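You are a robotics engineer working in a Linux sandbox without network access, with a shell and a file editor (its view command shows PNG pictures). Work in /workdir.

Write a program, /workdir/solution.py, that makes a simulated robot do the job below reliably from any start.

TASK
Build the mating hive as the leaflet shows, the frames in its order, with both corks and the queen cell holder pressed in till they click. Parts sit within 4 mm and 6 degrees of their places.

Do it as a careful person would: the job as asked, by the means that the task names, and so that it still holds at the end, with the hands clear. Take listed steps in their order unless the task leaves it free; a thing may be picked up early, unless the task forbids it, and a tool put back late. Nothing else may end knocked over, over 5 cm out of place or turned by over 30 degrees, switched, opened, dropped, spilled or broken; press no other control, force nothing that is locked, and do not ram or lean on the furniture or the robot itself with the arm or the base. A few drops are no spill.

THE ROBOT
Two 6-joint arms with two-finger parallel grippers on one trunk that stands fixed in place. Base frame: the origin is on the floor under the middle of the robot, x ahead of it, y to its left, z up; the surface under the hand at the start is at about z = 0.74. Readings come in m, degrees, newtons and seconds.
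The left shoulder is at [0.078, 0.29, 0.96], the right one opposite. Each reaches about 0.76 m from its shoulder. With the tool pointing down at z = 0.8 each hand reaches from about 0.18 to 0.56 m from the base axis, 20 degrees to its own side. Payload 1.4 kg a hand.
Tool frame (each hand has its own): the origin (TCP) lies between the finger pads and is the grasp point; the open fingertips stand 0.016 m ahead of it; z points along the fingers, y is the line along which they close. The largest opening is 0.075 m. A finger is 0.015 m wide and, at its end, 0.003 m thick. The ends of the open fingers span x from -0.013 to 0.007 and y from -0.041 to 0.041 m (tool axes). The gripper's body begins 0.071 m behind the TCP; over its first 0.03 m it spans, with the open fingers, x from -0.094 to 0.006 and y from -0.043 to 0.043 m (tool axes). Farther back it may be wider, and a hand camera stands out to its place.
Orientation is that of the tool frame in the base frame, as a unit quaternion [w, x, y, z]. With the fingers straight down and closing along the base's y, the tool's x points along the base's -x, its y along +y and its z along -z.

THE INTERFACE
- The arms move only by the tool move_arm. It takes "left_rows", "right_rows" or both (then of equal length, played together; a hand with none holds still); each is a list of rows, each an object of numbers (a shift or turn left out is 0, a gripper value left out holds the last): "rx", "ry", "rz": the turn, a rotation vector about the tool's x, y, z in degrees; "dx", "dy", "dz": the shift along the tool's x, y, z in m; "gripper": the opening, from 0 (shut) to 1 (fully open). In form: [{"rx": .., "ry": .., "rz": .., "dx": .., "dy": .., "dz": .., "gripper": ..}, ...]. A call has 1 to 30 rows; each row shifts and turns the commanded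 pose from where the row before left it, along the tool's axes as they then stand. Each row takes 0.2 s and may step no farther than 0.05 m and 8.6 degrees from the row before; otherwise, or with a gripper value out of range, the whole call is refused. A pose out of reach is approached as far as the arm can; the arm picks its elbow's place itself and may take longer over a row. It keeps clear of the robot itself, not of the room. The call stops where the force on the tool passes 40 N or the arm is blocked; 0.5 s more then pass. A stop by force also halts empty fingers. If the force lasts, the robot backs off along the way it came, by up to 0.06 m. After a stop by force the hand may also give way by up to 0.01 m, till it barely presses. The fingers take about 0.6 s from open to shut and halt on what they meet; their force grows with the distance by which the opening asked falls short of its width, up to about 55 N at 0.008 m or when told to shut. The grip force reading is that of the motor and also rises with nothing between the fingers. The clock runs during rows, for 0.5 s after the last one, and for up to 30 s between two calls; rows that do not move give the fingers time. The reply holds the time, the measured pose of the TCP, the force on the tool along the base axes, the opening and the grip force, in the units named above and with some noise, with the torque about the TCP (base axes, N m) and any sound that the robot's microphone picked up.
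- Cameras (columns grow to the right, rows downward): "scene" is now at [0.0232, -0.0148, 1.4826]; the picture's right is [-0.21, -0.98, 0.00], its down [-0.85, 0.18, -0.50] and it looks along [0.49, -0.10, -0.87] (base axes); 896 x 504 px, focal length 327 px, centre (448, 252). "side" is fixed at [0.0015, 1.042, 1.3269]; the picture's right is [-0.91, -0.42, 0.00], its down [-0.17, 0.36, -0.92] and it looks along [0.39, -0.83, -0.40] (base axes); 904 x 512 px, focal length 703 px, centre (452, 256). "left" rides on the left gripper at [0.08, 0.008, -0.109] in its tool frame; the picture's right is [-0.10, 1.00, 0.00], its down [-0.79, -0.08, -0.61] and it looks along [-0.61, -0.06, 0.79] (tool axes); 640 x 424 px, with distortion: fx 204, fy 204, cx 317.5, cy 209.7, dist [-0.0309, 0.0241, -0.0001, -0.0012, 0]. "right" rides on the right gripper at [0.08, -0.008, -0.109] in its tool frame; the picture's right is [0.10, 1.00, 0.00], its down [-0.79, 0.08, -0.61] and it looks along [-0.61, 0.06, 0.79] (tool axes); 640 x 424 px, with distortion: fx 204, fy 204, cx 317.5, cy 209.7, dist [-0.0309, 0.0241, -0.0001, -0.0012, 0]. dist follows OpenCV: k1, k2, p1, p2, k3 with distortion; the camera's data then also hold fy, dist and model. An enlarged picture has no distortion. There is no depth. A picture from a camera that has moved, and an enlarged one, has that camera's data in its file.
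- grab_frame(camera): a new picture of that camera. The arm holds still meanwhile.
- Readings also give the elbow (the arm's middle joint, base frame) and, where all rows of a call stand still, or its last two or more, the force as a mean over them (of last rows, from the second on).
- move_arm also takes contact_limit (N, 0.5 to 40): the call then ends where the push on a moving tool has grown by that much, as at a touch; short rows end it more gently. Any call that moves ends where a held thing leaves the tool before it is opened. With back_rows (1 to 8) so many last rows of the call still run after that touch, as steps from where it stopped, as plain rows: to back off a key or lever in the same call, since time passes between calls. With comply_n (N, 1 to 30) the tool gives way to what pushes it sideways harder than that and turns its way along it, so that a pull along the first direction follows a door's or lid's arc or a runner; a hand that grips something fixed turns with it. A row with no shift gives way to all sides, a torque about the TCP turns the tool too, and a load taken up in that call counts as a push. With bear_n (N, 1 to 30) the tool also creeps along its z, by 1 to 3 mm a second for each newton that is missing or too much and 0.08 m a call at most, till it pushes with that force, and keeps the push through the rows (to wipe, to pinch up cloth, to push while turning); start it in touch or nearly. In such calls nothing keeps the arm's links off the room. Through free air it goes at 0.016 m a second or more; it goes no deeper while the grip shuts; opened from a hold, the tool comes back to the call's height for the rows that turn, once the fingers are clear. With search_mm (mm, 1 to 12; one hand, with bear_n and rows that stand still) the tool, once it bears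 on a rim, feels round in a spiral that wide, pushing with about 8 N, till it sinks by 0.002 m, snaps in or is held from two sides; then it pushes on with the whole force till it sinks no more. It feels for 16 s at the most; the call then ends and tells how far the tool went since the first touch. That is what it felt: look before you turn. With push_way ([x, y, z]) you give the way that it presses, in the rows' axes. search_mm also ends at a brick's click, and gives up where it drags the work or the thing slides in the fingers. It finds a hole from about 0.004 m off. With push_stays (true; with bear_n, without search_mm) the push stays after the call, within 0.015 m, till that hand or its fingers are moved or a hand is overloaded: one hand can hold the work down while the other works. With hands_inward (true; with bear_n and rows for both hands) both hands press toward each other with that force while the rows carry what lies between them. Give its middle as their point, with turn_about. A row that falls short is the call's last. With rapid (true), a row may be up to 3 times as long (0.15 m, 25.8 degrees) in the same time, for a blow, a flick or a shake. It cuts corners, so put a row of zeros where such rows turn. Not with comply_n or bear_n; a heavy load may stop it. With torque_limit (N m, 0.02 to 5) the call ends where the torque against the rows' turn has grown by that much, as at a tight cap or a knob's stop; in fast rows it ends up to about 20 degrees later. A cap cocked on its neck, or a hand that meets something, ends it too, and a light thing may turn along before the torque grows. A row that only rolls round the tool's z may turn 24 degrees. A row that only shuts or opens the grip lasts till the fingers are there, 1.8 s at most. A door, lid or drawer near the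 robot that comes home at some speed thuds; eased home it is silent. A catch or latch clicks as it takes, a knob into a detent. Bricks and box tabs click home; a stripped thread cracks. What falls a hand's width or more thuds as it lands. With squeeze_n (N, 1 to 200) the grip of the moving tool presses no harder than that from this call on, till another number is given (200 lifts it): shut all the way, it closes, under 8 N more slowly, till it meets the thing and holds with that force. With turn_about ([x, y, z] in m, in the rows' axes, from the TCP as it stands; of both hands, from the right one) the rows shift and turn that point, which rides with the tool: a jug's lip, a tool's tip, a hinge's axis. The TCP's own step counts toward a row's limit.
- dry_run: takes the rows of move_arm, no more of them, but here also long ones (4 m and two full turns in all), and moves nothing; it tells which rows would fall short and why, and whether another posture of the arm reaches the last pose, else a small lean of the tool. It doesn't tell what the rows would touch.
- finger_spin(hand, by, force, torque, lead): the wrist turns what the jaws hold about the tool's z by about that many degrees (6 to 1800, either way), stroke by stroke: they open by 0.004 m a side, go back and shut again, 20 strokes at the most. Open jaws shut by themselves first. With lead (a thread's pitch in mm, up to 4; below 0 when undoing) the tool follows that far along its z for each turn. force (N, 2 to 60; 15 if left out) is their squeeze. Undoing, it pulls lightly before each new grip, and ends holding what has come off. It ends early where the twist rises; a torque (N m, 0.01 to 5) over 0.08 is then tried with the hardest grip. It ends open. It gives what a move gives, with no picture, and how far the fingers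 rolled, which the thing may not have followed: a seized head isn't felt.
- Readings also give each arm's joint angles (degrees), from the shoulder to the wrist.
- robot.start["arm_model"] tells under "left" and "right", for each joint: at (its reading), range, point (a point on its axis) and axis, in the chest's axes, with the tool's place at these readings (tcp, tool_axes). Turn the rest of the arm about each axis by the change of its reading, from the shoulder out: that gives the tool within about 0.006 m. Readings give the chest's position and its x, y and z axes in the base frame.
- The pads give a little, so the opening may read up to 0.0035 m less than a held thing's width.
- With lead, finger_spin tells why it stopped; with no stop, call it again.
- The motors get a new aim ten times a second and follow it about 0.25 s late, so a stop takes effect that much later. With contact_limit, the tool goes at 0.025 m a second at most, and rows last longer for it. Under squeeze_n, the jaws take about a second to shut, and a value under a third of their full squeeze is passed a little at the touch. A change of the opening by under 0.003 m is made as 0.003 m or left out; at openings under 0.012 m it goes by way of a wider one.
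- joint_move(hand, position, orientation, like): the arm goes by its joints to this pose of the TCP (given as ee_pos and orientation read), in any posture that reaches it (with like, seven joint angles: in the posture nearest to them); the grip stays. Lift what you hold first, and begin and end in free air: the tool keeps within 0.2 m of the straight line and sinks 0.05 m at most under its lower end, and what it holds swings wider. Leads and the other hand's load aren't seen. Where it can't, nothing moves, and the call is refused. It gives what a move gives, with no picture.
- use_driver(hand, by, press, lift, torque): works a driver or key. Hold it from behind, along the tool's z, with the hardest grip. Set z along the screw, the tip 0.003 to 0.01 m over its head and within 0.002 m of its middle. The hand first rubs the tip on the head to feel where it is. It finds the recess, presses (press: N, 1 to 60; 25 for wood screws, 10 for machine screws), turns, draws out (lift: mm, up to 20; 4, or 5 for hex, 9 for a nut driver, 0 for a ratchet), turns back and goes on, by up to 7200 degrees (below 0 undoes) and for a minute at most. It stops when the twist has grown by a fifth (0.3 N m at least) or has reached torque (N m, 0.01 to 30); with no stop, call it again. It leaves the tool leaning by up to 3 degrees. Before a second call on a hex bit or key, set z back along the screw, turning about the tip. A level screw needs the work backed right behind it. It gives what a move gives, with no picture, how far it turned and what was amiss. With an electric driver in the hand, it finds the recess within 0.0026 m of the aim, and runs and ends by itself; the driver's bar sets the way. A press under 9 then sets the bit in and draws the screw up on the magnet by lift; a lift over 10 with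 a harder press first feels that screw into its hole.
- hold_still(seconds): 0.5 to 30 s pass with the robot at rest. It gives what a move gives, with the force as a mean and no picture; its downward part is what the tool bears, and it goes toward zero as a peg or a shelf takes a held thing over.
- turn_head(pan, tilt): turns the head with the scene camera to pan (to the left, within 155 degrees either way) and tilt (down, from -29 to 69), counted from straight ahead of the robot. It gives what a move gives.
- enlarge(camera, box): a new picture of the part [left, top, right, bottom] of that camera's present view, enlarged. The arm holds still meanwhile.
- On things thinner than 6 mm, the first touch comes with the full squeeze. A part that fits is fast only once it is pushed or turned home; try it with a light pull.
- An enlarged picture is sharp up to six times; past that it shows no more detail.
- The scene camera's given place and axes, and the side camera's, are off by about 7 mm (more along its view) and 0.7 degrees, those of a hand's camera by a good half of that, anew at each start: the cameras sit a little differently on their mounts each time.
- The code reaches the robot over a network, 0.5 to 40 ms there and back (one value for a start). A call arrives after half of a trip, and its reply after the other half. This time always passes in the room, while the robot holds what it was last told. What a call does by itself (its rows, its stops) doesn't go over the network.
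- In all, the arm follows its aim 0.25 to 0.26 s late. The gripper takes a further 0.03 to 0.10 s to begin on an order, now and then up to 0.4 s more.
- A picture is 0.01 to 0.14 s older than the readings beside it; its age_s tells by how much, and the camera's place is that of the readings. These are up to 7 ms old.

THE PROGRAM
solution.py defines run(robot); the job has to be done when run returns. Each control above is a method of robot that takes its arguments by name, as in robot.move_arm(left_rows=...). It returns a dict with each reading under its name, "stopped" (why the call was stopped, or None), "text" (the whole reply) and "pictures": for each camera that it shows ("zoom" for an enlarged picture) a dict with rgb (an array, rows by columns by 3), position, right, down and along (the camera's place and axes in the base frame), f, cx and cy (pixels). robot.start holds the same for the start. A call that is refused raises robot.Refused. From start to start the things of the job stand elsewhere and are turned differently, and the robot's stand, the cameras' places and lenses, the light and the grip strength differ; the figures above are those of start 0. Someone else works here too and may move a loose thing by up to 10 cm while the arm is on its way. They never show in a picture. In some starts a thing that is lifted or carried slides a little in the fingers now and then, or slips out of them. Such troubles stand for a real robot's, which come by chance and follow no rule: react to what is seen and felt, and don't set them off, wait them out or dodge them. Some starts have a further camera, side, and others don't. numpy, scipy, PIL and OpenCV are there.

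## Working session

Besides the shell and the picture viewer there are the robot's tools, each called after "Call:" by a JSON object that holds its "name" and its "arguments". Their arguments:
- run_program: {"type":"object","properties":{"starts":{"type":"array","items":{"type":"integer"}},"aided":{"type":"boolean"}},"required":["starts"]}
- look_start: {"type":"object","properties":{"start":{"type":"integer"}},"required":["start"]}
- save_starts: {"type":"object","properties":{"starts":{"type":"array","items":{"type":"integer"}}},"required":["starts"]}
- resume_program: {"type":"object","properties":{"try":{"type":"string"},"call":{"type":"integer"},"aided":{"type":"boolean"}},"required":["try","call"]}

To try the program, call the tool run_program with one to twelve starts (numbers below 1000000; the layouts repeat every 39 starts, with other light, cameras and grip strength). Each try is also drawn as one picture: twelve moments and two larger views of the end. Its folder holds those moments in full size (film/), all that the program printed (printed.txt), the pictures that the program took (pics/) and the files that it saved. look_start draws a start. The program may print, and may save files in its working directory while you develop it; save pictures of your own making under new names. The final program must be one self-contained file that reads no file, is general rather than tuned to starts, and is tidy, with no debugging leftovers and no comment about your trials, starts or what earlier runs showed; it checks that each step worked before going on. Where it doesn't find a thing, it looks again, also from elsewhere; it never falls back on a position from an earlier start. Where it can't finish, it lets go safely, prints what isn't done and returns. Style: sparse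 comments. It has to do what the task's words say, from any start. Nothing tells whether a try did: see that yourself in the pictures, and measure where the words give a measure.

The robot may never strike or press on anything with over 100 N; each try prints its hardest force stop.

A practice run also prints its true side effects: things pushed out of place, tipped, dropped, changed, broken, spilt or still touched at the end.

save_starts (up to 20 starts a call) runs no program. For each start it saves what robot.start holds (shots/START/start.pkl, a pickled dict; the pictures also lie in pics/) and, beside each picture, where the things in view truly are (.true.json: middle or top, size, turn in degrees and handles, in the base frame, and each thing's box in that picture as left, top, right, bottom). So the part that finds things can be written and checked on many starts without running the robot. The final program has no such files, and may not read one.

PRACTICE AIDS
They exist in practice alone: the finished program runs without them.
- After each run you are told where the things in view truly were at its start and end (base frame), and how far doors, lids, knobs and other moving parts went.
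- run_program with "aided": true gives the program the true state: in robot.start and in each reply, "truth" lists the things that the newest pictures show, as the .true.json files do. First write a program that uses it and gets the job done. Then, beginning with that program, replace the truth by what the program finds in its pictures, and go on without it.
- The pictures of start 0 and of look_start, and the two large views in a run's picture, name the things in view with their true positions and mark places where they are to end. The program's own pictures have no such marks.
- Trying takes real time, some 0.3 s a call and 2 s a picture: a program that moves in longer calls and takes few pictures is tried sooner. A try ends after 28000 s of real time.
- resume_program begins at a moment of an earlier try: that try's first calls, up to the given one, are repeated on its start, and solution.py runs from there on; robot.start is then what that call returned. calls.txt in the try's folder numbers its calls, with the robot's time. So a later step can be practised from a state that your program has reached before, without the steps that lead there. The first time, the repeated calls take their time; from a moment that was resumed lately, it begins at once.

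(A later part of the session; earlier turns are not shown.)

```bash
cd /workdir; cat src/k_build.py; cat z_debug.py
```

```text
# ---------------------------------------------------------------- getting at things

def beside(thing, part):
    return np.linalg.norm(carry(thing.T, outline(thing.name)) - part.centre, axis=1).min() < 0.1


class Fetcher(Handler):
    def planner(self, part, place, step=None):
        room = self.world.room([part], step) if step else self.room([part])
        return Planner(self.arms, room, part.name, landings(part.name, place), way_in(part.name), self.world.top())

    def outlook(self, spots, weight):
        """The arm and pose from which the hand's camera sees the most of some weighted spots, and those that it sees."""
        room, options = self.room(), []
        for arm in self.arms:
            aims = spots[RNG.choice(len(spots), 600, p=weight / weight.sum())]
            Ts = np.array([tool_pose(aim, RNG.normal(0, 0.35, 3) - Z, RNG.normal(0, 1, 3)) @ at(-50, 0, -RNG.uniform(90, 230)) for aim in aims])
            q, spare = arm.solve(Ts)
            Ts, q = Ts[spare > 8], q[spare > 8]
            for T in Ts[room.clear(arm, q, arm.width, 3)][:80]:
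                eye = eyes_of(T[None])[0]
                x, y, z = ((spots - eye) @ T[:3, :3]).T
                seen = (-0.5 * z < x) & (x < 0.2 * z) & (np.abs(y) < 0.6 * z) & (z < 0.42) & (eye[2] - spots[:, 2] > 0.7 * z)
                seen[seen] = room.shows(eye, spots[seen])
                options.append((weight @ seen, arm, T, seen))
        if not any(o[0] for o in options):
            raise Snag('no place to look from')
        return max(options, key=lambda o: o[0])[1:]

    def scan(self, names):
        """Looks from close by for parts that are missing or doubtful. A doubtful find counts once a second look agrees with it."""
        world, hints = self.world, []
        spots, weight = world.nooks(np.array(self.robot.start['pictures']['scene']['position']))
        for _ in range(12):
            for thing in world.known():
                if thing.name in names and not thing.sure and thing.base is None and not any(np.linalg.norm(thing.centre - p) < 0.02 for p in hints):
                    weight += 50 * np.exp(-np.sum((spots - thing.centre)[:, :2] ** 2, 1) / 0.03 ** 2)
                    world.things.remove(thing)
                    hints.append(thing.centre)
            if not set(names) & set(world.missing()):
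                return
            arm, T, seen = self.outlook(spots, weight)
            self.park(arm.other)
            self.reach(arm, T)
            self.look(arm, np.vstack([spots[seen], spots[seen] + 0.03 * Z, arm.T[:3, 3]]))
            world.search(arm.view, arm.body(), fallen=True, least=0.65)
            weight[seen] *= 0.02

    def fetch(self, part, plan):
        """Takes a part in whatever way it can be had and sets it down where there is room."""
        arm = plan.chain
        G = self.close_on(arm, part, plan.hold)
        self.tried[part.name] += 1
        square = any(abs(arm.width / MM + 0.8 - width) < 1.5 for _, _, width, _, _ in SPOTS[part.name])
        if arm.width < 1.5 * MM or not square and self.tried[part.name] % 3:
            raise Snag('the fingers have no sound hold of the %s' % part.name)
        arm.load, arm.G, arm.hold = part, G, Holds(G, arm.width, max(plan.hold.opening, arm.width + 0.01), 0)
        arm.source, arm.clicked, part.sure = (None, part.T), False, False
        arm.glide(shifted(arm.T, 0.03 * Z))
        self.reach(arm, shifted(plan.S, 0.03 * Z) @ G)
        self.look(arm, carry(arm.T, [(0.06, 0.12, 0.06), (0.06, -0.12, 0.06), (0, 0, 0)]))
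        self.lower(arm, shifted(plan.S, 0.002 * Z))
        self.scan([part.name])

    def shove(self, thing, hardship, gain, site=None):
        """Drags or pushes a thing over the table, if that makes it less hard to deal with."""
        plan = Slider(self.arms, self.world, thing).best(hardship, gain, -0.03 * X if site is None else (site - thing.T)[:3, 3])
        if not np.isfinite(plan.cost):
            return False
        arm, hold, first = plan.chain, plan.hold, thing.T
        self.park(arm.other)
        if not self.sight(arm, thing, hold):
            return True
        if plan.kind == 'drag':
            self.close_on(arm, thing, hold)
            end = shifted(plan.end, 3 * MM * Z)
            arm.glide(shifted(arm.T, 3 * MM * Z))
            arm.glide(end, 0.005)
            arm.glide(shifted(end, ((end - arm.T)[:3, 3] * (0.8, 0.8, 0)).clip(-0.01, 0.01)), 0.004)
            arm.glide(shifted(arm.T, -2 * MM * Z))
            arm.grip(hold.width + 2 * MM, hold.opening)
        else:
            back = -0.01 * unit((plan.end - first @ hold.A)[:3, 3])
            self.reach(arm, shifted(thing.T @ hold.A, back + 0.02 * Z))
            self.see_part(arm, thing, 0.3)
            arm.glide(shifted(thing.T @ hold.A, back))
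            arm.glide(thing.T @ inv(first) @ plan.end, 0.004)
            arm.glide(shifted(arm.T, back + 0.01 * Z))
        self.world.move(thing, plan.S)
        arm.back_off()
        self.world.review(self.overview())
        return True

    def set_aside(self, part, step):
        """Brings a loose part to a spot where it is easy to take, also at a later step. Tells whether there was a way."""
        place = self.world.place(dict(STEPS)[part.name])
        planner = self.planner(part, place)
        picks = planner.picks(part.T, [0.03 * Z], rough_grips(part.name) if part.name in SMALL else None)
        plan = planner.aside(picks, part.T, self.planner(part, place, step))
        if not np.isfinite(plan.cost):
            return False
        self.park(plan.chain.other)
        if self.sight(plan.chain, part, plan.hold):
            if part.name in SMALL:
                self.fetch(part, plan)
            else:
                self.pick(plan.chain, part, plan.hold)
                self.set_down(plan.chain, plan.S)
        return True

    def blockers(self, part):
        """The loose parts without which a part would be much easier to take."""
        def least(*but):
            picks = Planner(self.arms, self.room([part, *but]), part.name, [], [], None).picks(part.T, [0.03 * Z])
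            return min([h.cost[0] for h in picks.values() if len(h)] + [6])

        now = least()
        return [t for t in self.world.known([part, self.world['roof']])
                if now > 3 and t.name in DEPTH and t.base is None and beside(t, part) and least(t) < now - 2.5]

    def free(self, part, place, step=None):
        """Does something to make a part easier to take. Tells whether there was anything to do."""
        if any(self.set_aside(other, step and other.name) for other in self.blockers(part)):
            return True
        if part.name in SMALL and self.set_aside(part, step):
            return True
        planner = self.planner(part, place)
        hardship = functools.partial(planner.hardship, holds=planner.ends() if part.name == 'roof' else None)
        return part.base is None and (self.shove(part, hardship, 1) or step is None and self.make_room(part, place))

    def shift(self, thing, hardship, gain, site=None):
        """Moves a thing so that it is less hard to deal with, but no farther from where it stood than is allowed, or than a site."""
        def bounded(S):
            return hardship(S) + [1000 * (shift > limit or angle > 20) for shift, angle in (gap(T, thing.stood) for T in S)]

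        limit = 0.046 if site is None else max(0.046, gap(site, thing.stood)[0] + 0.005)
        return self.shove(thing, bounded, gain, site)

    def shift_to(self, thing, site):
        ends = 0.14 * np.outer(BOTH, Y if thing.name == 'rack' else X)
        return self.shift(thing, lambda S: np.linalg.norm(placed(S, ends) - carry(site, ends), axis=(1, 2)) / MM, 12, site)

    def make_room(self, part, place):
        """Moves a thing that stands too close to a part: a little, or else for a while."""
        world, options = self.world, []
        for thing, far in itertools.product(world.known([part]), (0.041, 0.07, 0.095)):
            if thing.name in (HANDLES if far < 0.05 else FITTINGS) and beside(thing, part):
                now = thing.T
                sites = np.array([shifted(thing.stood @ turn(Z, yaw), far * turn(Z, way)[:3, 0]) for way in range(0, 360, 30) for yaw in (-16, -8, 0, 8, 16)])
                risk = Slider(self.arms, world, thing).risk(sites) + [gap(site, now)[1] / 10 for site in sites]
                for k in np.flatnonzero(risk < risk.min() + 9 + 100 * (far - 0.04)):
                    world.move(thing, sites[k])
                    ease = sum(np.exp(-h.cost / 3).sum() for h in self.planner(part, place).picks(part.T, [], rough_grips(part.name)).values())
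                    options += [(risk[k] / 3 + 50 * far - np.log(ease), thing, sites[k])] if ease else []
                world.move(thing, now)
        self.homes = self.homes or {t: t.stood for t in world.known() if t.name in FITTINGS}
        return any(self.shift_to(thing, site) for _, thing, site in sorted(options, key=lambda o: o[0])[:4])

    def put_back(self):
        """Drags the things that had to make room back to where they stood."""
        for _ in range(3):
            for thing, home in self.homes.items():
                shift, angle = gap(thing.T, home)
                thing.stood = home
                if shift > 0.044 or angle > 24:
                    self.shift_to(thing, home)

    def easy(self, part, place):
        x, y, z = carry(inv(self.world['hive'].T) @ part.T, outline(part.name)).T / MM
        if np.any((np.abs(x) < 152) & (np.abs(y) < 68) & (z > 20)):
            return False
        planner = self.planner(part, place, part.name)
        picks = planner.picks(part.T, way_out(part))
        return sum(np.sum(h.cost < 4) for h in picks.values()) > 3 and np.isfinite(planner.plan(picks).cost)

    def sort_out(self, up_to=1.0):
        """Moves the small parts that won't be easy to take when their turn comes. Returns those that stay hard."""
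        stuck = []
        for name, local in {name: local for name, local in STEPS if name in SMALL}.items():
            place = self.world.place(local)
            for _ in range(4):
                hard = [t for t in self.world.known() if t.name == name and t.centre[0] < up_to and not self.easy(t, place)]
                self.tried['sort', name] += bool(hard)
                if self.tried['sort', name] > 7 or not any(self.free(part, place, name) for part in hard):
                    stuck += hard
                    break
        return stuck

    def prepare(self):
        """Sees to it that the parts and their places can be got at, before the walls stand in the way."""
        world, x = self.world, self.world['hive'].stood[0, 3]
        self.scan(list(DEPTH))
        if x > 0.552 or any(t.centre[0] > x for t in self.sort_out()):
            world.site = shifted(world['hive'].stood, -0.042 * X)
            self.sort_out(x)
            for _ in range(4):
                if not self.shift_to(world['hive'], world.site):
                    break
            world.site = None
            self.sort_out()


# ---------------------------------------------------------------- the work

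class Builder(Fetcher):
    def begin(self):
        world = self.world
        for arm in self.arms:
            arm.glide(shifted(arm.T, Z * max(0, 1.0 - arm.T[2, 3])))
        for pan, tilt in ((-8, 57), (-16, 53), (2, 53)):
            view = self.overview(pan, tilt)
            world.survey(view)
            if all(world[name] for name in ('hive', 'stand', 'rack', 'roof', 'crown board')):
                break
        if not world['hive']:
            raise Snag('the hive is not to be seen')
        world.search(view)
        for arm in self.arms:
            self.calibrate(arm)

    def advance(self, part, parent, local):
        """Brings a part to its place, or some way towards it."""
        planner, seen = self.planner(part, parent.T @ local), parent.T
        arm = next((a for a in self.arms if a.load is part), None)
        there = part.base is self.world['hive'] and np.linalg.norm((part.T - parent.T @ local)[:2, 3]) < 4 * MM
        if there and part.name in PRESSED and part.T[2, 2] > 0.98:
            return self.press(part, parent.T @ local)
        plan = planner.plan(planner.picks(part.T, way_out(part)) if arm is None else {arm: arm.held()}, self.tried['detour', part])
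        if arm is None and part.name not in SMALL and plan.cost > 14:
            plan = cheapest([plan, planner.plan(planner.picks(part.T, way_out(part), rough_grips(part.name)))])
        if arm is None and part.name == 'roof' and part.base is None and 14 < plan.cost < np.inf and self.tried[part] < 2:
            self.tried[part] += 1
            if self.free(part, parent.T @ local):
                return
        if not np.isfinite(plan.cost):
            if arm is not None:
                return self.put_aside(arm)
            if any(planner.ends().values()):
                done = self.free(part, parent.T @ local)
            else:
                done = self.shift(self.world['hive'], lambda S: planner.hardship(S @ inv(self.world['hive'].T) @ parent.T @ local), 1)
            if not done:
                raise Snag('no way to get at the %s' % part.name)
            return
        if arm is None:
            arm = plan.chain
            self.park(arm.other)
            if not self.sight(arm, part, plan.hold):
                return
            part.home = there and any(astray(part, T) < 2.5 for T in alike(part.name, parent.T @ local))
            if part.home:
                return
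            self.pick(arm, part, plan.hold)
        while plan.kind == 'hand over':
            self.hand_over(arm, plan)
            arm, plan = plan.taker, plan.then
        if plan.kind == 'place':
            end = inv(seen) @ plan.S
            self.insert(arm, parent, end, min(alike(part.name, local), key=lambda T: gap(T, end)[1]))
        else:
            self.tried['detour', part] += 1
            self.set_down(arm, plan.S)

    def put_aside(self, arm):
        part = arm.load
        planner = self.planner(part, part.T)
        poses = [group[0].T for group in rests(part.name, True)]
        for T in poses + [part.T] if part.sure else [part.T] + poses:
            plan = planner.aside({arm: arm.held()}, T, planner)
            if np.isfinite(plan.cost):
                self.reach(arm, shifted(plan.S, 0.03 * Z) @ arm.G)
                return self.lower(arm, plan.S)
        raise Snag('no room to put the %s down' % part.name)

    def withdraw(self, arm):
        """Draws a hand, with what it holds, out from between the things."""
        part = arm.load
        if part is not None and (arm.lost or arm.width < arm.hold.width - 5 * MM):
            arm.load, part.sure, (part.base, part.T) = None, False, arm.source
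        elif part is not None and part.name in PRESSED and arm.clicked:
            (part.base, part.T), part.home = arm.source, True
            return self.let_go(arm)
        if arm.load is None and np.abs(arm.q - PARKED).max() > 5:
            arm.grip(max(arm.width, arm.opening))
            arm.back_off()
        elif arm.load is not None:
            lifts = [shifted(arm.T, Z * h * MM) for h in range(0, 140, 10)]
            q, spare = arm.solve(lifts)
            done = self.room().clear(arm, q, arm.width, 1, arm.carried()) | (np.r_[spare[1:], -9] < 0)
            if done.argmax():
                arm.glide(lifts[done.argmax()], 0.005)

    def recover(self):
        """Clears the hands away and takes stock."""
        for arm in sorted(self.arms, key=lambda a: a.load is not None):
            self.withdraw(arm)
            self.park(arm)
        holder = next((a for a in self.arms if a.load), None)
        if holder and not holder.load.sure:
            self.put_aside(holder)
        elif holder:
            if self.see_load(holder, None, self.world['hive']):
                return
            self.go(holder, PARKED)
        self.world.review(self.overview())

    def persist(self, action, *args):
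        reason = None
        for _ in range(8):
            try:
                if reason:
                    self.recover()
                return action(*args)
            except (Snag, self.robot.Refused) as snag:
                reason = snag
                if self.attempt:
                    arm, name, G = self.attempt
                    arm.mishaps[name].append(G)
                self.attempt = None
        raise Snag(reason)

    def step(self, name, local):
        world, hive = self.world, self.world['hive']
        world.due = name, local
        parent, spot = world[PARENT.get(name, 'hive')], carry(hive.T @ local, 0 * Z)
        if parent is not hive:
            local = inv(dict(STEPS)[parent.name]) @ local
            if parent.name == 'crown board' and parent.T[:3, 0] @ hive.T[:3, 0] < 0:
                local = turn(Z, 180) @ local
        for _ in range(12):
            if not any(a.load for a in self.arms) and not any(t.name == name and not t.home and (t.sure or t.base) for t in world.known()):
                self.scan([name])
            parts = [a.load for a in self.arms if a.load] or [t for t in world.known() if t.name == name and not t.home]
            if not parts:
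                raise Snag('the %s is not to be seen' % name)
            part = min(parts, key=lambda t: np.linalg.norm(t.centre - spot) + (t.base is not hive and not t.sure))
            self.advance(part, parent, local)
            if part.home:
                return
        raise Snag('the %s does not come within reach' % name)

    def finish(self):
        """Lets go of what is still held and takes the hands away."""
        for arm in sorted(self.arms, key=lambda a: a.load is not None):
            with contextlib.suppress(Snag, self.robot.Refused):
                if arm.load is not None:
                    self.withdraw(arm)
                if arm.load is not None:
                    self.put_aside(arm)
                self.park(arm)

    def build(self):
        left = list(STEPS)
        try:
            self.begin()
            with contextlib.suppress(Snag):
                self.persist(self.prepare)
            while left:
                self.persist(self.step, *left[0])
                left.pop(0)
            self.persist(self.put_back)
        except (Snag, self.robot.Refused) as snag:
            print('Stopped: %s. Not in place: %s.' % (snag, ', '.join(name for name, _ in left) or 'a thing that had to make room'))
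        self.finish()


def run(robot):
    Builder(robot).build()


# ======== dev only
import pickle, time, os, sys, traceback
from PIL import Image
np.set_printoptions(precision=1, suppress=True, linewidth=200)
LOG = open('log.txt', 'w'); T00 = time.time()
class Spy:
    def __init__(s, robot): s.r = robot; s.n = 0; s.start = robot.start; s.Refused = robot.Refused; s.last = robot.start
    def __getattr__(s, k):
        def f(**kw):
            if time.time() - T00 > CAP: raise TimeoutError
            s.n += 1
            try: r = getattr(s.r, k)(**kw)
            except s.Refused as e: log('SNAG REFUSED', k, str(e)[:200]); raise
            if 'clock' in r and k not in ('enlarge', 'grab_frame'): s.last = r
            if r.get('truth'): s.truth = r['truth']
            if r.get('stopped'): log('STOPPED', r['stopped'])
            t = r.get('text', '')
            if 'bear_n' in kw: log('BEAR', {k: v for k, v in kw.items() if 'rows' not in k}, [ln[:400] for ln in t.split('\n') if not ln.startswith(('left_', 'right_', 'chest', 'head', 'clock'))])
            else:
                for ln in t.split('\n'):
                    if any(w in ln.lower() for w in ('sound', 'click', 'thud', 'heard', 'short', 'crack')): log('TEXT', ln[:200])
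            return r
        return f
def log(*a): print('%4d' % SPY.n, *a, file=LOG, flush=True)
def draw(v, things, hiders=(), most=1500):
    im = v.rgb.copy()
    e = Edges(v, things, hiders, 4, most)
    if len(e.uv):
        f, s = e.match(np.zeros(len(e.uv)), 2)
        for (u, w), ok in zip(np.round(e.uv).astype(int), (np.abs(f) < 1.6) & (s > 0.15)):
            im[w:w + 2, u:u + 2] = (0, 255, 255) if ok else (255, 0, 255)
    return im
def d6(A, B):
    D = inv(A) @ B
    return np.r_[D[:3, 3] * 1e3, np.degrees(rotvec(D))]
def w6(A, B): return np.r_[(B - A)[:3, 3] * 1e3, np.degrees(rotvec(B @ inv(A)))]
def wrap(cls, name, before=None, after=None):
    f = getattr(cls, name)
    def g(*a, **k):
        try: c = before(*a, **k) if before else None
        except Exception as e: log('DEBUGERR', name, repr(e)); c = None
        r = f(*a, **k)
        try:
            if after: after(c, r, *a, **k)
        except Exception as e: log('DEBUGERR', name, repr(e))
        return r
    setattr(cls, name, g)
def _pic(c, r, arm, *a, **k): arm.lastview = r
wrap(Arm, 'picture', after=_pic)
TN = {'feeder': 'frame feeder', 'dark frame': 'dark comb frame', 'wax frame': 'wax sheet frame', 'dummy': 'dummy board', 'roof': 'hive roof'}
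def truth_line(b, ts):
    out = ''
    tr = SPY.truth['things'] if isinstance(SPY.truth, dict) else SPY.truth
    for t in ts:
        if t is None: continue
        c = [(np.linalg.norm(np.array(e['centre']) - t.centre), e) for e in tr if 'centre' in e and TN.get(t.name, t.name) == e.get('name')]
        if c:
            d, e = min(c, key=lambda x: x[0]); out += ' T:%s%s' % (t.name[:4], ((t.centre - e['centre']) * 1e3).round())
    return out
def _b(b, arm, pts, target=None, *a, **k): return arm.T, arm.G, target and target.T, time.process_time(), state(b), (arm.hand, pts, target and b.world.things.index(target), a, k)
def _a(c, r, b, arm, pts, target=None, *a, **k):
    sh = r; held = r.get(arm.load, (0, 0))
    s = 'look %s f%d arm%s m%.2f' % (arm.hand[0], arm.lastview.f, w6(c[0], arm.T), merit_of(sh) if sh else -1)
    if target is not None: s += ' | %s %.2f/%d %s' % (target.name, *sh.get(target, (0, 0)), w6(c[2], target.T))
    if arm.load is not None and arm.bias: s += ' bias%+.0f' % arm.bias
    if arm.load is not None: s += ' | held %.2f/%d %s' % (*held, d6(c[1], arm.G))
    if getattr(SPY.__dict__.get('truth'), '__len__', None): s += truth_line(b, [arm.load, target])
    bad = ['%s %.2f/%d' % (t.name, *v) for t, v in sh.items() if v[0] < 0.3 and v[1] >= 40 and t is not target and t is not arm.load]
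    log(s, *(['BAD'] + bad if bad else []), '%.1fs' % (time.process_time() - c[3]))
    pickle.dump(dict(st=c[4], args=c[5], after=state(b), pic={**arm.lastview.pic, 'rgb': cv2.imencode('.png', arm.lastview.rgb, [cv2.IMWRITE_PNG_COMPRESSION, 1])[1]}), open('l%04d.pkl' % SPY.n, 'wb'))
wrap(Builder, 'look', _b, _a)
wrap(View, '__init__', after=lambda c, r, v, pic: setattr(v, 'pic', {k: pic[k] for k in ('f', 'cx', 'cy', 'position', 'along', 'down')}))
_fit = fit
def fit(views, things, hiders, unknowns, *a, **k):
    r = _fit(views, things, hiders, unknowns, *a, **k)
    if sys._getframe(1).f_code.co_name == 'oversee':
        v = views[0]
        log('OVERSEE load %.2f/%d kin %.2f/%d' % (*r[things[0]], merit_of({t: r[t] for t in things[1:]}), sum(r[t][1] for t in things[1:])), [u.ways @ u.x * np.repeat([1e3, 57.3], 3) for u in unknowns])
        Image.fromarray(draw(v, things, hiders, 700)).save('o%04d.jpg' % SPY.n, quality=85)
    return r
def _oa(c, r, b, arm):
    h = b.world['hive']; out = ''
    if getattr(SPY.__dict__.get('truth'), '__len__', None):
        tr = SPY.truth['things'] if isinstance(SPY.truth, dict) else SPY.truth
        out = [(e['name'], e.get('centre'), e.get('turn', e.get('yaw'))) for e in tr if e['name'] in ('hive roof', 'crown board') or 'base' in e['name'] or 'floor' in e['name']]
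    log('  hive moved', w6(c, h.T), 'rel', (arm.load.centre - h.T[:3, 3]) * 1e3, 'yaw %.1f' % ((yaw_of(arm.load.T) - yaw_of(h.T) + 90) % 180 - 90), out)
wrap(Builder, 'oversee', lambda b, arm: b.world['hive'].T, _oa)
def _g(c, r, arm, T, *a, **k): log('  glide', arm.hand[0], 'err', w6(T, arm.T), 'F', arm.force)
wrap(Arm, 'glide', after=_g)
wrap(Arm, 'grip', after=lambda c, r, arm, *w: log('  grip', arm.hand[0], np.array(w) * 1e3, '->%.1f' % (arm.width * 1e3)))
wrap(Builder, 'go', lambda *a: time.process_time(), lambda c, r, b, arm, q, *a: log('  go', arm.hand[0], q.round(0), 'qerr', arm.q - q, 'sag', arm.sag, '%.1fs' % (time.process_time() - c)))
wrap(Arm, 'bear', lambda arm, *a, **k: arm.T, lambda c, r, arm, *a, **k: log('  bear moved', w6(c, arm.T), 'F', arm.force, 'tool z', arm.T[:3, 2], 'w %.1f' % (arm.width * 1e3)))
def note(name):
    wrap(Builder, name, lambda b, *a: log('NOTE', name, *[getattr(x, 'name', getattr(x, 'hand', '')) for x in a], *[x.centre * 1e3 for x in a if isinstance(x, Thing)], *[x for x in a if isinstance(x, list) and len(x) < 3]))
for _n in ('fetch', 'set_aside', 'shove', 'scan', 'press', 'put_aside', 'hand_over', 'set_down', 'finish', 'prepare'): note(_n)
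wrap(Slider, 'best', after=lambda c, p, sl, *a: log('NOTE slide', p.kind, p.cost, p.chain and p.chain.hand, p.S is not None and w6(sl.thing.T, p.S)))
def _cf(b, arm, part, place): log('  before confirm', w6(place(), part.T)); return place
wrap(Builder, 'confirm', _cf)
def _se(c, r, w, view, *a, **k):
    log('NOTE search', [(t.name, t.centre * 1e3, t.T[2, :3], t.sure) for t in w.things if t not in c], 'missing', w.missing())
    Image.fromarray(draw(view, w.known(), most=400)).save('s%04d.jpg' % SPY.n, quality=85)
wrap(World, 'search', lambda w, *a, **k: list(w.things), _se)
def _p(c, p, pl, starts, *a):
    if np.isfinite(p.cost):
        G = p.hold.G; log('PLAN', pl.name, p.chain.hand, p.kind, '%.1f' % p.cost, carry(G, [0, 0, .008]) * 1e3, 'xyz'[np.abs(G[:3, 1]).argmax()], 'z', G[:3, 2], 'S', p.S[:3, 3] * 1e3, '%.1fs' % (time.process_time() - c))
    else: log('PLAN', pl.name, 'NONE', [len(h) for h in starts.values()])
wrap(Planner, 'plan', lambda *a: time.process_time(), _p)
wrap(Builder, 'insert', after=lambda c, r, b, arm, *a: log('INSERTED', 'clicked' * arm.clicked))
wrap(Arm, 'find_fingers', lambda arm: arm.eye, lambda c, r, arm: log('fingers', r, d6(c, arm.eye)))
def _rv(c, r, w, view):
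    log('REVIEW missing', w.missing(), [(t.name, t.centre * 1e3) for t in w.known() if t not in c or gap(c[t], t.T)[0] > 0.002])
    Image.fromarray(draw(view, w.known(), most=400)).save('r%04d.jpg' % SPY.n, quality=85)
wrap(World, 'review', lambda w, v: {t: t.T for t in w.known()}, _rv)
wrap(Builder, 'recover', lambda b: log('RECOVER'))
def _sn(s, *a):
    Exception.__init__(s, *a); log('SNAG', *a, [f.name for f in traceback.extract_stack() if f.name not in ('g', '_sn', 'persist')][-5:])
Snag.__init__ = _sn
def state(b):
    w = b.world; idx = {id(t): i for i, t in enumerate(w.things)}
    return pickle.dumps(dict(things=[{**{k: v for k, v in t.__dict__.items() if k not in ('shape', 'base')}, 'base': idx.get(id(t.base))} for t in w.things],
              platform=w.platform.T, world={k: v for k, v in w.__dict__.items() if k not in ('things', 'platform')}, builder={k: v for k, v in b.__dict__.items() if k not in ('robot', 'world', 'arms', 'tried', 'attempt', 'homes')},
              arms=[{**{k: v for k, v in a.__dict__.items() if k not in ('robot', 'other', 'load', 'lastview', 'view', 'hold', 'source')}, 'load': idx.get(id(a.load)), 'hold': a.hold.__dict__ if a.load else None} for a in b.arms]))
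def save(b, tag):
    try: pickle.dump(dict(st=state(b), lens={h: {**b.robot.start['pictures'][h]} for h in HANDS}, n=SPY.n, tag=tag), open('ck_%s.pkl' % tag, 'wb'))
    except Exception as e: log('DEBUGERR save', repr(e))
def restore(b, st):
    st = pickle.loads(st); w = b.world; w.things = []
    for d in st['things']:
        t = Thing(d['name'], SHAPES[d['name']]); t.__dict__.update(d); w.things.append(t)
    for t in w.things: t.base = None if t.base is None else w.things[t.base]
    w.platform.T = st.get('platform', np.eye(4)); w.__dict__.update(st['world']); b.__dict__.update(st['builder'])
    for a, d in zip(b.arms, st['arms']):
        a.__dict__.update(d)
        if a.load is not None: a.load = w.things[a.load]; a.hold = Holds(**a.hold)
def load(robot, st):
    robot.start = {**robot.start, 'pictures': st['lens']}
    b = Builder(robot); restore(b, st['st'])
    for a in b.arms: a.note(robot.start)
    return b
def run(robot):
    global SPY
    skip = SKIP + PER.get(tuple(robot.start['left_ee_pos']), [])
    SPY = robot = Spy(robot)
    try:
        if CKPT:
            st = pickle.loads(CKPT); SPY.n = st['n']; b = load(robot, st); first = int(st['tag'])
        else:
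            b = Builder(robot); b.begin(); first = -1; log('platform', w6(np.eye(4), b.world.platform.T), [a.shift * 1e3 for a in b.arms])
        if first < 0 and -1 not in skip:
            save(b, '-1')
            try: b.persist(b.prepare)
            except Snag as e: log('SKIPPED prepare', e)
        for k, (name, local) in enumerate(STEPS):
            if k < first or k > LAST or k in skip: continue
            save(b, '%02d' % k); log('STEP', k, name, 'real %.0fs clock %.0f' % (time.time() - T00, SPY.last['clock']))
            try: b.persist(b.step, name, local)
            except Snag as e:
                if any(a.load for a in b.arms) or 'wall' in name or 'crown' in name: raise
                log('SKIPPED', name, e); print('SKIPPED', name)
        save(b, '%02d' % (LAST + 1))
        b.persist(b.put_back)
    except Exception as e:
        log('FAILED', traceback.format_exc()[-900:]); save(b, 'fail'); print('FAILED', repr(e)[:200])
    if time.time() - T00 < CAP: b.finish()
    log('END real %.0fs' % (time.time() - T00), [(t.name, t.centre * 1e3) for t in b.world.known() if t.name in ('hive', 'roof')])
```

```bash
cd /workdir; cat src/f_world.py; ls runs/020_start25 runs/020_start29 | head -80
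```

```text
# ---------------------------------------------------------------- the job and the things on the table

FRAME_ORDER = ['feeder', 'honey frame', 'dark frame', 'dark frame', 'dark frame', 'honey frame', 'wax frame', 'dummy']
BAR_PAINT = {'feeder': 'green', 'honey frame': 'yellow', 'dark frame': 'red', 'wax frame': 'white', 'dummy': 'blue'}
ENTRANCE, VENT, CROWN = at(125, 0, 24) @ turn(Z, 90), at(-125, 0, 24) @ turn(Z, -90), at(0, 0, 116)

# The leaflet's steps: each part and its place in the hive, whose x points to the landing board.
STEPS = ([('side wall', at(0, 57, 24)), ('side wall', at(0, -57, 24)), ('vent wall', VENT), ('entrance wall', ENTRANCE),
          ('vent slide', VENT @ at(0, -7.2, 0)), ('entrance slide', ENTRANCE @ at(0, -7.2, 0))]
         + [(name, at(28 * k - 98, 0, 36) @ turn(Z, 90)) for k, name in enumerate(FRAME_ORDER)]
         + [('crown board', CROWN), ('cork', CROWN @ at(-84, 0, 0.2)), ('cork', CROWN @ at(84, 0, 0.2)),
            ('holder', CROWN @ at(0, 0, 6)), ('roof', at(0, 0, 118))])

# How far above its place a part is clear of what guides it (mm), and the turns that leave it the same.
DEPTH = {'side wall': 104, 'vent wall': 104, 'entrance wall': 104, 'vent slide': 36, 'entrance slide': 36, 'crown board': 12,
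         'cork': 6, 'holder': 23, 'roof': 25, **dict.fromkeys(BAR_PAINT, 80), 'feeder': 92}
GATE = {'holder': 6, 'roof': 10, **dict.fromkeys(BAR_PAINT, 12)}
BOARDS = ('side wall', 'vent wall', 'entrance wall', *BAR_PAINT)
PRESSED, ROUND = ('cork', 'holder'), ('cork', 'holder', 'crown board')
PARENT = {'vent slide': 'vent wall', 'entrance slide': 'entrance wall', 'cork': 'crown board', 'holder': 'crown board'}
TURNS = {'side wall': 2, 'crown board': 2, 'roof': 2, 'cork': 12, 'holder': 12, **dict.fromkeys(BAR_PAINT, 2)}


def alike(name, T):
    n = TURNS.get(name, 1)
    return [T @ turn(Z, 360 * k / n) for k in range(n)]


def landings(name, T):
    """The poses in which a part may be let go at its place. The roof may be set on one eave first, where the arm is too short."""
    tilts = [at(0, 68 * s, 10) @ turn(X, -s * a) @ at(0, -68 * s, -10) for a in (3, 6, 9) for s in BOTH if name == 'roof']
    return [S @ tilt for S in alike(name, T) for tilt in [np.eye(4)] + tilts]


def way_in(name):
    return [Z * (DEPTH[name] + 8) * s * MM for s in ((0.5, 1) if DEPTH[name] > 30 else (1,))]


def way_out(thing):
    lift = 84 if thing.base and thing.base.name == 'rack' else 30
    return way_in(thing.name) if thing.base and thing.base.name == 'hive' else [Z * lift * MM]


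def astray(part, T):
    """How far a part is from a place (mm). A frame sits either well or far too high, and a roof that is down can't be far aside."""
    return np.abs(part.off(T) * ((1, 1, 0.6) if part.name in BAR_PAINT else (0.45, 0.45, 0.9) if part.name == 'roof' else 1)).max()


def slack(thing):
    """The ways in which a thing may be off from where it is thought to be."""
    if thing.base is not None:
        play = {'stand': ((2.5, 0.6, 0.1), (1.2, 0.1, 0.4)), 'rack': ((1.5, 2, 0.2), (1.5, 0.1, 1))}
        return leeway(*play.get(thing.base.name, ((0.6, 0.6, 0.2 if thing.home else 2), (0.4, 0.4, 0.3))), thing.T)
    if thing.name not in DEPTH:
        return leeway((2.5, 2.5, 0.2), (0.03, 0.03, 0.7))
    level = thing.T[2, 2] > 0.999 and thing.sure
    return leeway((3, 3, 0.3), (0.2, 0.2, 1.5)) if level else leeway((3, 3, 1.5), (4, 4, 4))


RACK_SLOTS = [at(0, 36 * k - 126, 12) for k in range(8)]
STAND_SLOTS = [('side wall', at(0, 50, 8)), ('side wall', at(0, 98, 8)), ('entrance wall', at(62, 0, 8)), ('vent wall', at(-62, 0, 8))]
ANY_FRAME = frame_shape('any', [block(102, 15, (68, 80), 'any'), block(88, 14, (0, 68), 'comb')])
TOP_BAR = {name: frame_shape(paint, [block(102, 20 if name == 'feeder' else 15, (68, 80), paint)]) for name, paint in BAR_PAINT.items()}
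WALL = Shape([block((0, 1000), (-300, 0), (1690, 1700), 'black')])
PLATFORM = Shape([block((-150, 164), 910, (800, 857), 'grey')])

FLAT = [Y, -Y]
SLIDE_RESTS = [(0, 1, .4), (0, 1, -.1), -Y, X, -X, (.8, .6, .2), (-.8, .6, .2)]
RESTS = {'entrance slide': SLIDE_RESTS, 'vent slide': SLIDE_RESTS, 'holder': [X], 'cork': [Z, X]}


def rests(name, fallen=False):
    """The ways in which a thing may lie on the table."""
    ups = RESTS.get(name, [Z])
    if fallen and name in BOARDS:
        ups = [Z] + FLAT
    if fallen and name == 'holder':
        ups = ups + [-Z]
    return [[Thing(name, SHAPES[name], lying(SHAPES[name], up))] for up in ups]


def filled(name, content):
    return [[Thing(name, SHAPES[name], np.eye(4))] + [Thing(n, SHAPES.get(n, ANY_FRAME), T) for n, T in content]]


def upright(T, z=None):
    return pose((T[0, 3], T[1, 3], T[2, 3] if z is None else z), turn(Z, yaw_of(T)))


def grounded(view, T):
    """The pose moved along the line of sight till it stands on the table."""
    eye = view.T[:3, 3]
    return pose(eye + (T[:3, 3] - eye) * (TABLE_Z - eye[2]) / (T[2, 3] - eye[2]), upright(T))


class World:
    """What is known of the things on the table."""

    def __init__(self):
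        self.things, self.site, self.due, self.platform = [], None, STEPS[0], Thing('platform', PLATFORM, np.eye(4))
        self.level, self.table = np.eye(4), np.zeros((0, 2))

    def __getitem__(self, name):
        return next((t for t in self.things if t.name == name), None)

    def known(self, but=()):
        return [t for t in self.things if t.T is not None and t not in but]

    def place(self, local):
        """Where a place in the hive will be once the hive stands at its site."""
        return (self['hive'].T if self.site is None else self.site) @ local

    def room(self, but=(), step=None):
        """The room as it is, or as it will be when the step with that part's name begins."""
        things = self.known(but)
        if step is not None:
            done = list(itertools.takewhile(lambda s: s[0] != step, STEPS))
            done.append(('hive', np.eye(4)))
            things = [t for t in things if t.name not in dict(done)] + [Thing(n, SHAPES[n], self.place(T)) for n, T in done]
        edge = min([-0.7] + [t.corners[:, 1].min() for t in self.known()]) - 0.02
        return Room(things + [Thing('wall', WALL, pose(Y * edge))], self.platform.T)

    def top(self):
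        """The sides of the part of the table that has been seen, bare or with things on it."""
        self.table = np.vstack([self.table] + [t.corners[:, :2] for t in self.known() if t.centre[2] < 0.82 and t.sure])
        hull = ConvexHull(self.table)
        self.table = self.table[hull.vertices]
        return hull.equations

    def on_top(self):
        """A test of whether places are on the table, or as good as."""
        top = self.top()
        return lambda x: anywhere(x) & np.all(x[:, :2] @ top[:, :2].T + top[:, 2] < 0.06, 1)

    def family(self, thing):
        base = thing.base or thing
        return [base] + [t for t in self.known() if t.base is base]

    def add(self, things):
        for t in things[1:]:
            t.base = things[0]
        things[0].stood = things[0].T
        self.things += things

    def survey(self, view):
        """Finds the big things in a picture of the whole table and levels the camera by them."""
        colours, self.things = Colours(view, [self.platform]), self.known([self['leaflet']])
        for groups, least in ((rests('roof'), 0.6), (rests('crown board'), 0.6), (rests('hive'), 0.6), (filled('stand', STAND_SLOTS), 0.65),
                              (filled('rack', [('', T) for T in RACK_SLOTS]), 0.5)):
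            if self[groups[0][0].name] is None:
                merit, things = find(colours, groups, self.known() + [self.platform], good=least + 0.4)
                if merit > least:
                    self.add(self.read_rack(colours, things[0]) if things[0].name == 'rack' else things)
            colours.cover(self.known())
        bases = [t for t in self.known() if t.base is None]
        for base in bases:
            self.move(base, grounded(view, base.T))
        for wide, slack in ((True, 3), (False, 3), (False, 2)):
            unknowns = [Unknown([view], view.T[:3, 3], leeway((0, 0, 7), (0.5, 0.5, 0)))]
            unknowns += [Unknown(self.family(b), b.centre, leeway((slack, slack, 0), (0, 0, 0.5))) for b in bases]
            fit([view], self.known(), [self.platform], unknowns, 120, wide)
        for base in bases:
            base.stood = base.T
        self.level = inv(view.told) @ view.T
        self.add([Thing('leaflet', SHAPES['leaflet'], find_leaflet(colours))])
        colours.cover([self['leaflet']])
        fit([view], [self.platform], self.known(), [Unknown([self.platform], PLATFORM.high * (1, 0, 1), leeway((6.5, 0, 0), (0, 0, 0.7)))])
        if abs(self.platform.T[0, 3]) > 0.014:
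            self.platform.T = np.eye(4)
        grid = np.stack(np.meshgrid(np.arange(0.16, 0.8, 0.005), np.arange(-0.76, 0.5, 0.005), [TABLE_Z]), -1)[:, :, 0]
        wood = ndimage.median_filter((colours.like(0) * colours.open).ravel()[colours.index(grid)], 5) > 0.25
        ours = np.all(grid[..., :2] @ self.top()[:, :2].T + self.top()[:, 2] < 0, -1)
        table = ndimage.binary_propagation(ours, mask=ours | ndimage.binary_opening(wood | ours, np.ones((7, 7))))
        self.table = np.vstack([self.table, grid[ndimage.binary_erosion(table, np.ones((3, 3)), 4), :2]])

    def review(self, view):
        """Checks the known things against a new picture of the whole table, and finds again what has moved."""
        def fits(kin, ways):
            before = [t.T for t in kin]
            shares = fit([view], kin, self.known(kin) + [self.platform], [Unknown(kin, kin[0].centre, ways)], 200, tries=2)
            good = merit_of(shares) > 0.55 or sum(n for _, n in shares.values()) < 20 and kin[0].sure
            if not good or gap(before[0], kin[0].T)[0] < 3 * MM:
                for t, T in zip(kin, before):
                    t.T = T
            return good

        things = self.known([self['leaflet']])
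        fit([view], things, [self.platform], [Unknown([view], view.T[:3, 3], leeway(2, 0.15))], 120)
        self['leaflet'].T = find_leaflet(Colours(view, things + [self.platform]))
        for base in [t for t in things if t.base is None]:
            kin = self.family(base)
            if not fits(kin, leeway((4, 4, 0), (0, 0, 2))):
                if base.name in DEPTH:
                    self.things.remove(base)
                else:
                    self.trace(view, base, [self.platform])
        for part in [t for t in self.known() if t.base is not None and not t.sure]:
            part.sure = fits([part], leeway((2, 1, 1), (1, 1, 1), part.T))
            if not part.sure:
                self.things.remove(part)
        part = Thing(self.due[0], SHAPES[self.due[0]], self['hive'].T @ self.due[1])
        part.sure = False
        if part.name in self.missing() and fits([part], leeway((1, 1, 2), 1, part.T)):
            part.base, part.sure = self['hive'], True
            self.things.append(part)
        self.search(view, fallen=True)

    def trace(self, view, base, hiders):
        """Looks for a thing, with all that it holds, near where it was."""
        kin = self.family(base)
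        origin, hiders = inv(upright(base.T, TABLE_Z)), self.known(kin) + hiders
        merit, found = find(Colours(view, hiders), [[Thing(t.name, t.shape, origin @ t.T) for t in kin]], hiders, around(base.centre, 0.15))
        if merit > 0.6:
            self.move(base, grounded(view, found[0].T))
            base.stood = base.T if gap(base.T, base.stood)[0] > 0.052 else base.stood
        return merit > 0.6

    def move(self, base, T):
        M = T @ np.linalg.inv(base.T)
        for t in self.family(base):
            t.T = M @ t.T

    @staticmethod
    def read_rack(colours, rack):
        """Tells the frames in the rack by the paint of their top bars, and which slots are empty."""
        like = np.zeros((len(RACK_SLOTS), len(FRAME_ORDER)))
        for k, slot in enumerate(RACK_SLOTS):
            bar = colours.index(carry(rack.T @ slot, [(x * MM, 0, 0.08) for x in range(-48, 49, 2)]))
            like[k] = [np.percentile(colours.like(PAINTS.index(BAR_PAINT[name])).ravel()[bar], 70) for name in FRAME_ORDER]
        things = [rack]
        for k, n in zip(*linear_sum_assignment(-np.log(like + 0.003))):
            frame = Thing(FRAME_ORDER[n], SHAPES[FRAME_ORDER[n]], rack.T @ RACK_SLOTS[k])
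            bar = Thing('bar', TOP_BAR[frame.name], frame.T)
            if merit_of(fit([colours.view], [bar], [rack], [Unknown([bar], bar.centre, leeway((1.5, 1.5, 0), (0, 0, 1)))], 200)) > 0.25:
                things.append(frame)
        return things

    def missing(self):
        names = [name for name, _ in STEPS] + ['tray']
        for t in self.known():
            if t.name in names:
                names.remove(t.name)
        return names

    def search(self, view, hiders=(), fallen=False, least=0.5):
        """Looks in a picture for the loose parts that aren't known yet, and takes the plainest first."""
        hiders = [self.platform] + list(hiders)
        colours = Colours(view, self.known() + hiders)
        found = {}
        while self.missing():
            for name in self.missing():
                if name not in found:
                    lean = 10 if 'slide' in name else 0.5 if name == 'tray' else 4 if name in PRESSED or fallen else 0.5
                    found[name] = find(colours, rests(name, fallen), self.known() + hiders, self.on_top() if name in PRESSED else anywhere, lean)
            merit, things = found.pop(max(self.missing(), key=lambda n: found[n][0]))
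            if merit < least:
                break
            thing = things[0]
            thing.sure, thing.T = merit > 0.72, Room(self.known()).settled(thing, view.T[:3, 3])
            self.add(things)
            colours.cover(things)
            found = {n: f for n, f in found.items() if f[1] is None
                     or np.linalg.norm(f[1][0].centre - thing.centre) > thing.shape.radius + f[1][0].shape.radius}

    def nooks(self, eye):
        """Spots on the table where a part may lie, those that can't be seen from eye first."""
        spots = np.array(list(itertools.product(np.arange(0.15, 0.76, 0.016), np.arange(-0.8, 0.5, 0.016), [TABLE_Z + 0.008])))
        room = self.room([t for t in self.known() if not t.sure])
        spots = spots[self.on_top()(spots) & room.over(spots[:, None], 1)]
        return spots, np.where(room.shows(eye, spots + 0.006 * unit(eye - spots.mean(0)) * (-1, -1, 0)), 0.02, 1)
runs/020_start25:
calls.txt
ck_100.pkl
ck_18.pkl
film
film.png
l0018.pkl
l0020.pkl
l0022.pkl
l0029.pkl
l0031.pkl
l0033.pkl
l0036.pkl
l0038.pkl
l0040.pkl
l0043.pkl
l0047.pkl
l0049.pkl
l0053.pkl
l0056.pkl
l0062.pkl
log.txt
o0050.jpg
o0054.jpg
o0057.jpg
pics
printed.txt
s0013.jpg
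solution.py

runs/020_start29:
calls.txt
ck_18.pkl
ck_fail.pkl
film
film.png
l0018.pkl
l0020.pkl
l0022.pkl
l0029.pkl
l0031.pkl
l0033.pkl
l0036.pkl
l0038.pkl
l0040.pkl
l0043.pkl
l0046.pkl
l0048.pkl
l0052.pkl
l0055.pkl
l0058.pkl
l0061.pkl
l0064.pkl
l0067.pkl
l0071.pkl
l0074.pkl
l0078.pkl
l0081.pkl
l0083.pkl
l0085.pkl
l0089.pkl
l0092.pkl
l0095.pkl
l0098.pkl
l0101.pkl
l0104.pkl
l0107.pkl
l0110.pkl
l0113.pkl
l0116.pkl
l0120.pkl
l0123.pkl
l0127.pkl
l0130.pkl
l0132.pkl
l0133.pkl
l0147.pkl
l0149.pkl
l0153.pkl
l0156.pkl
```

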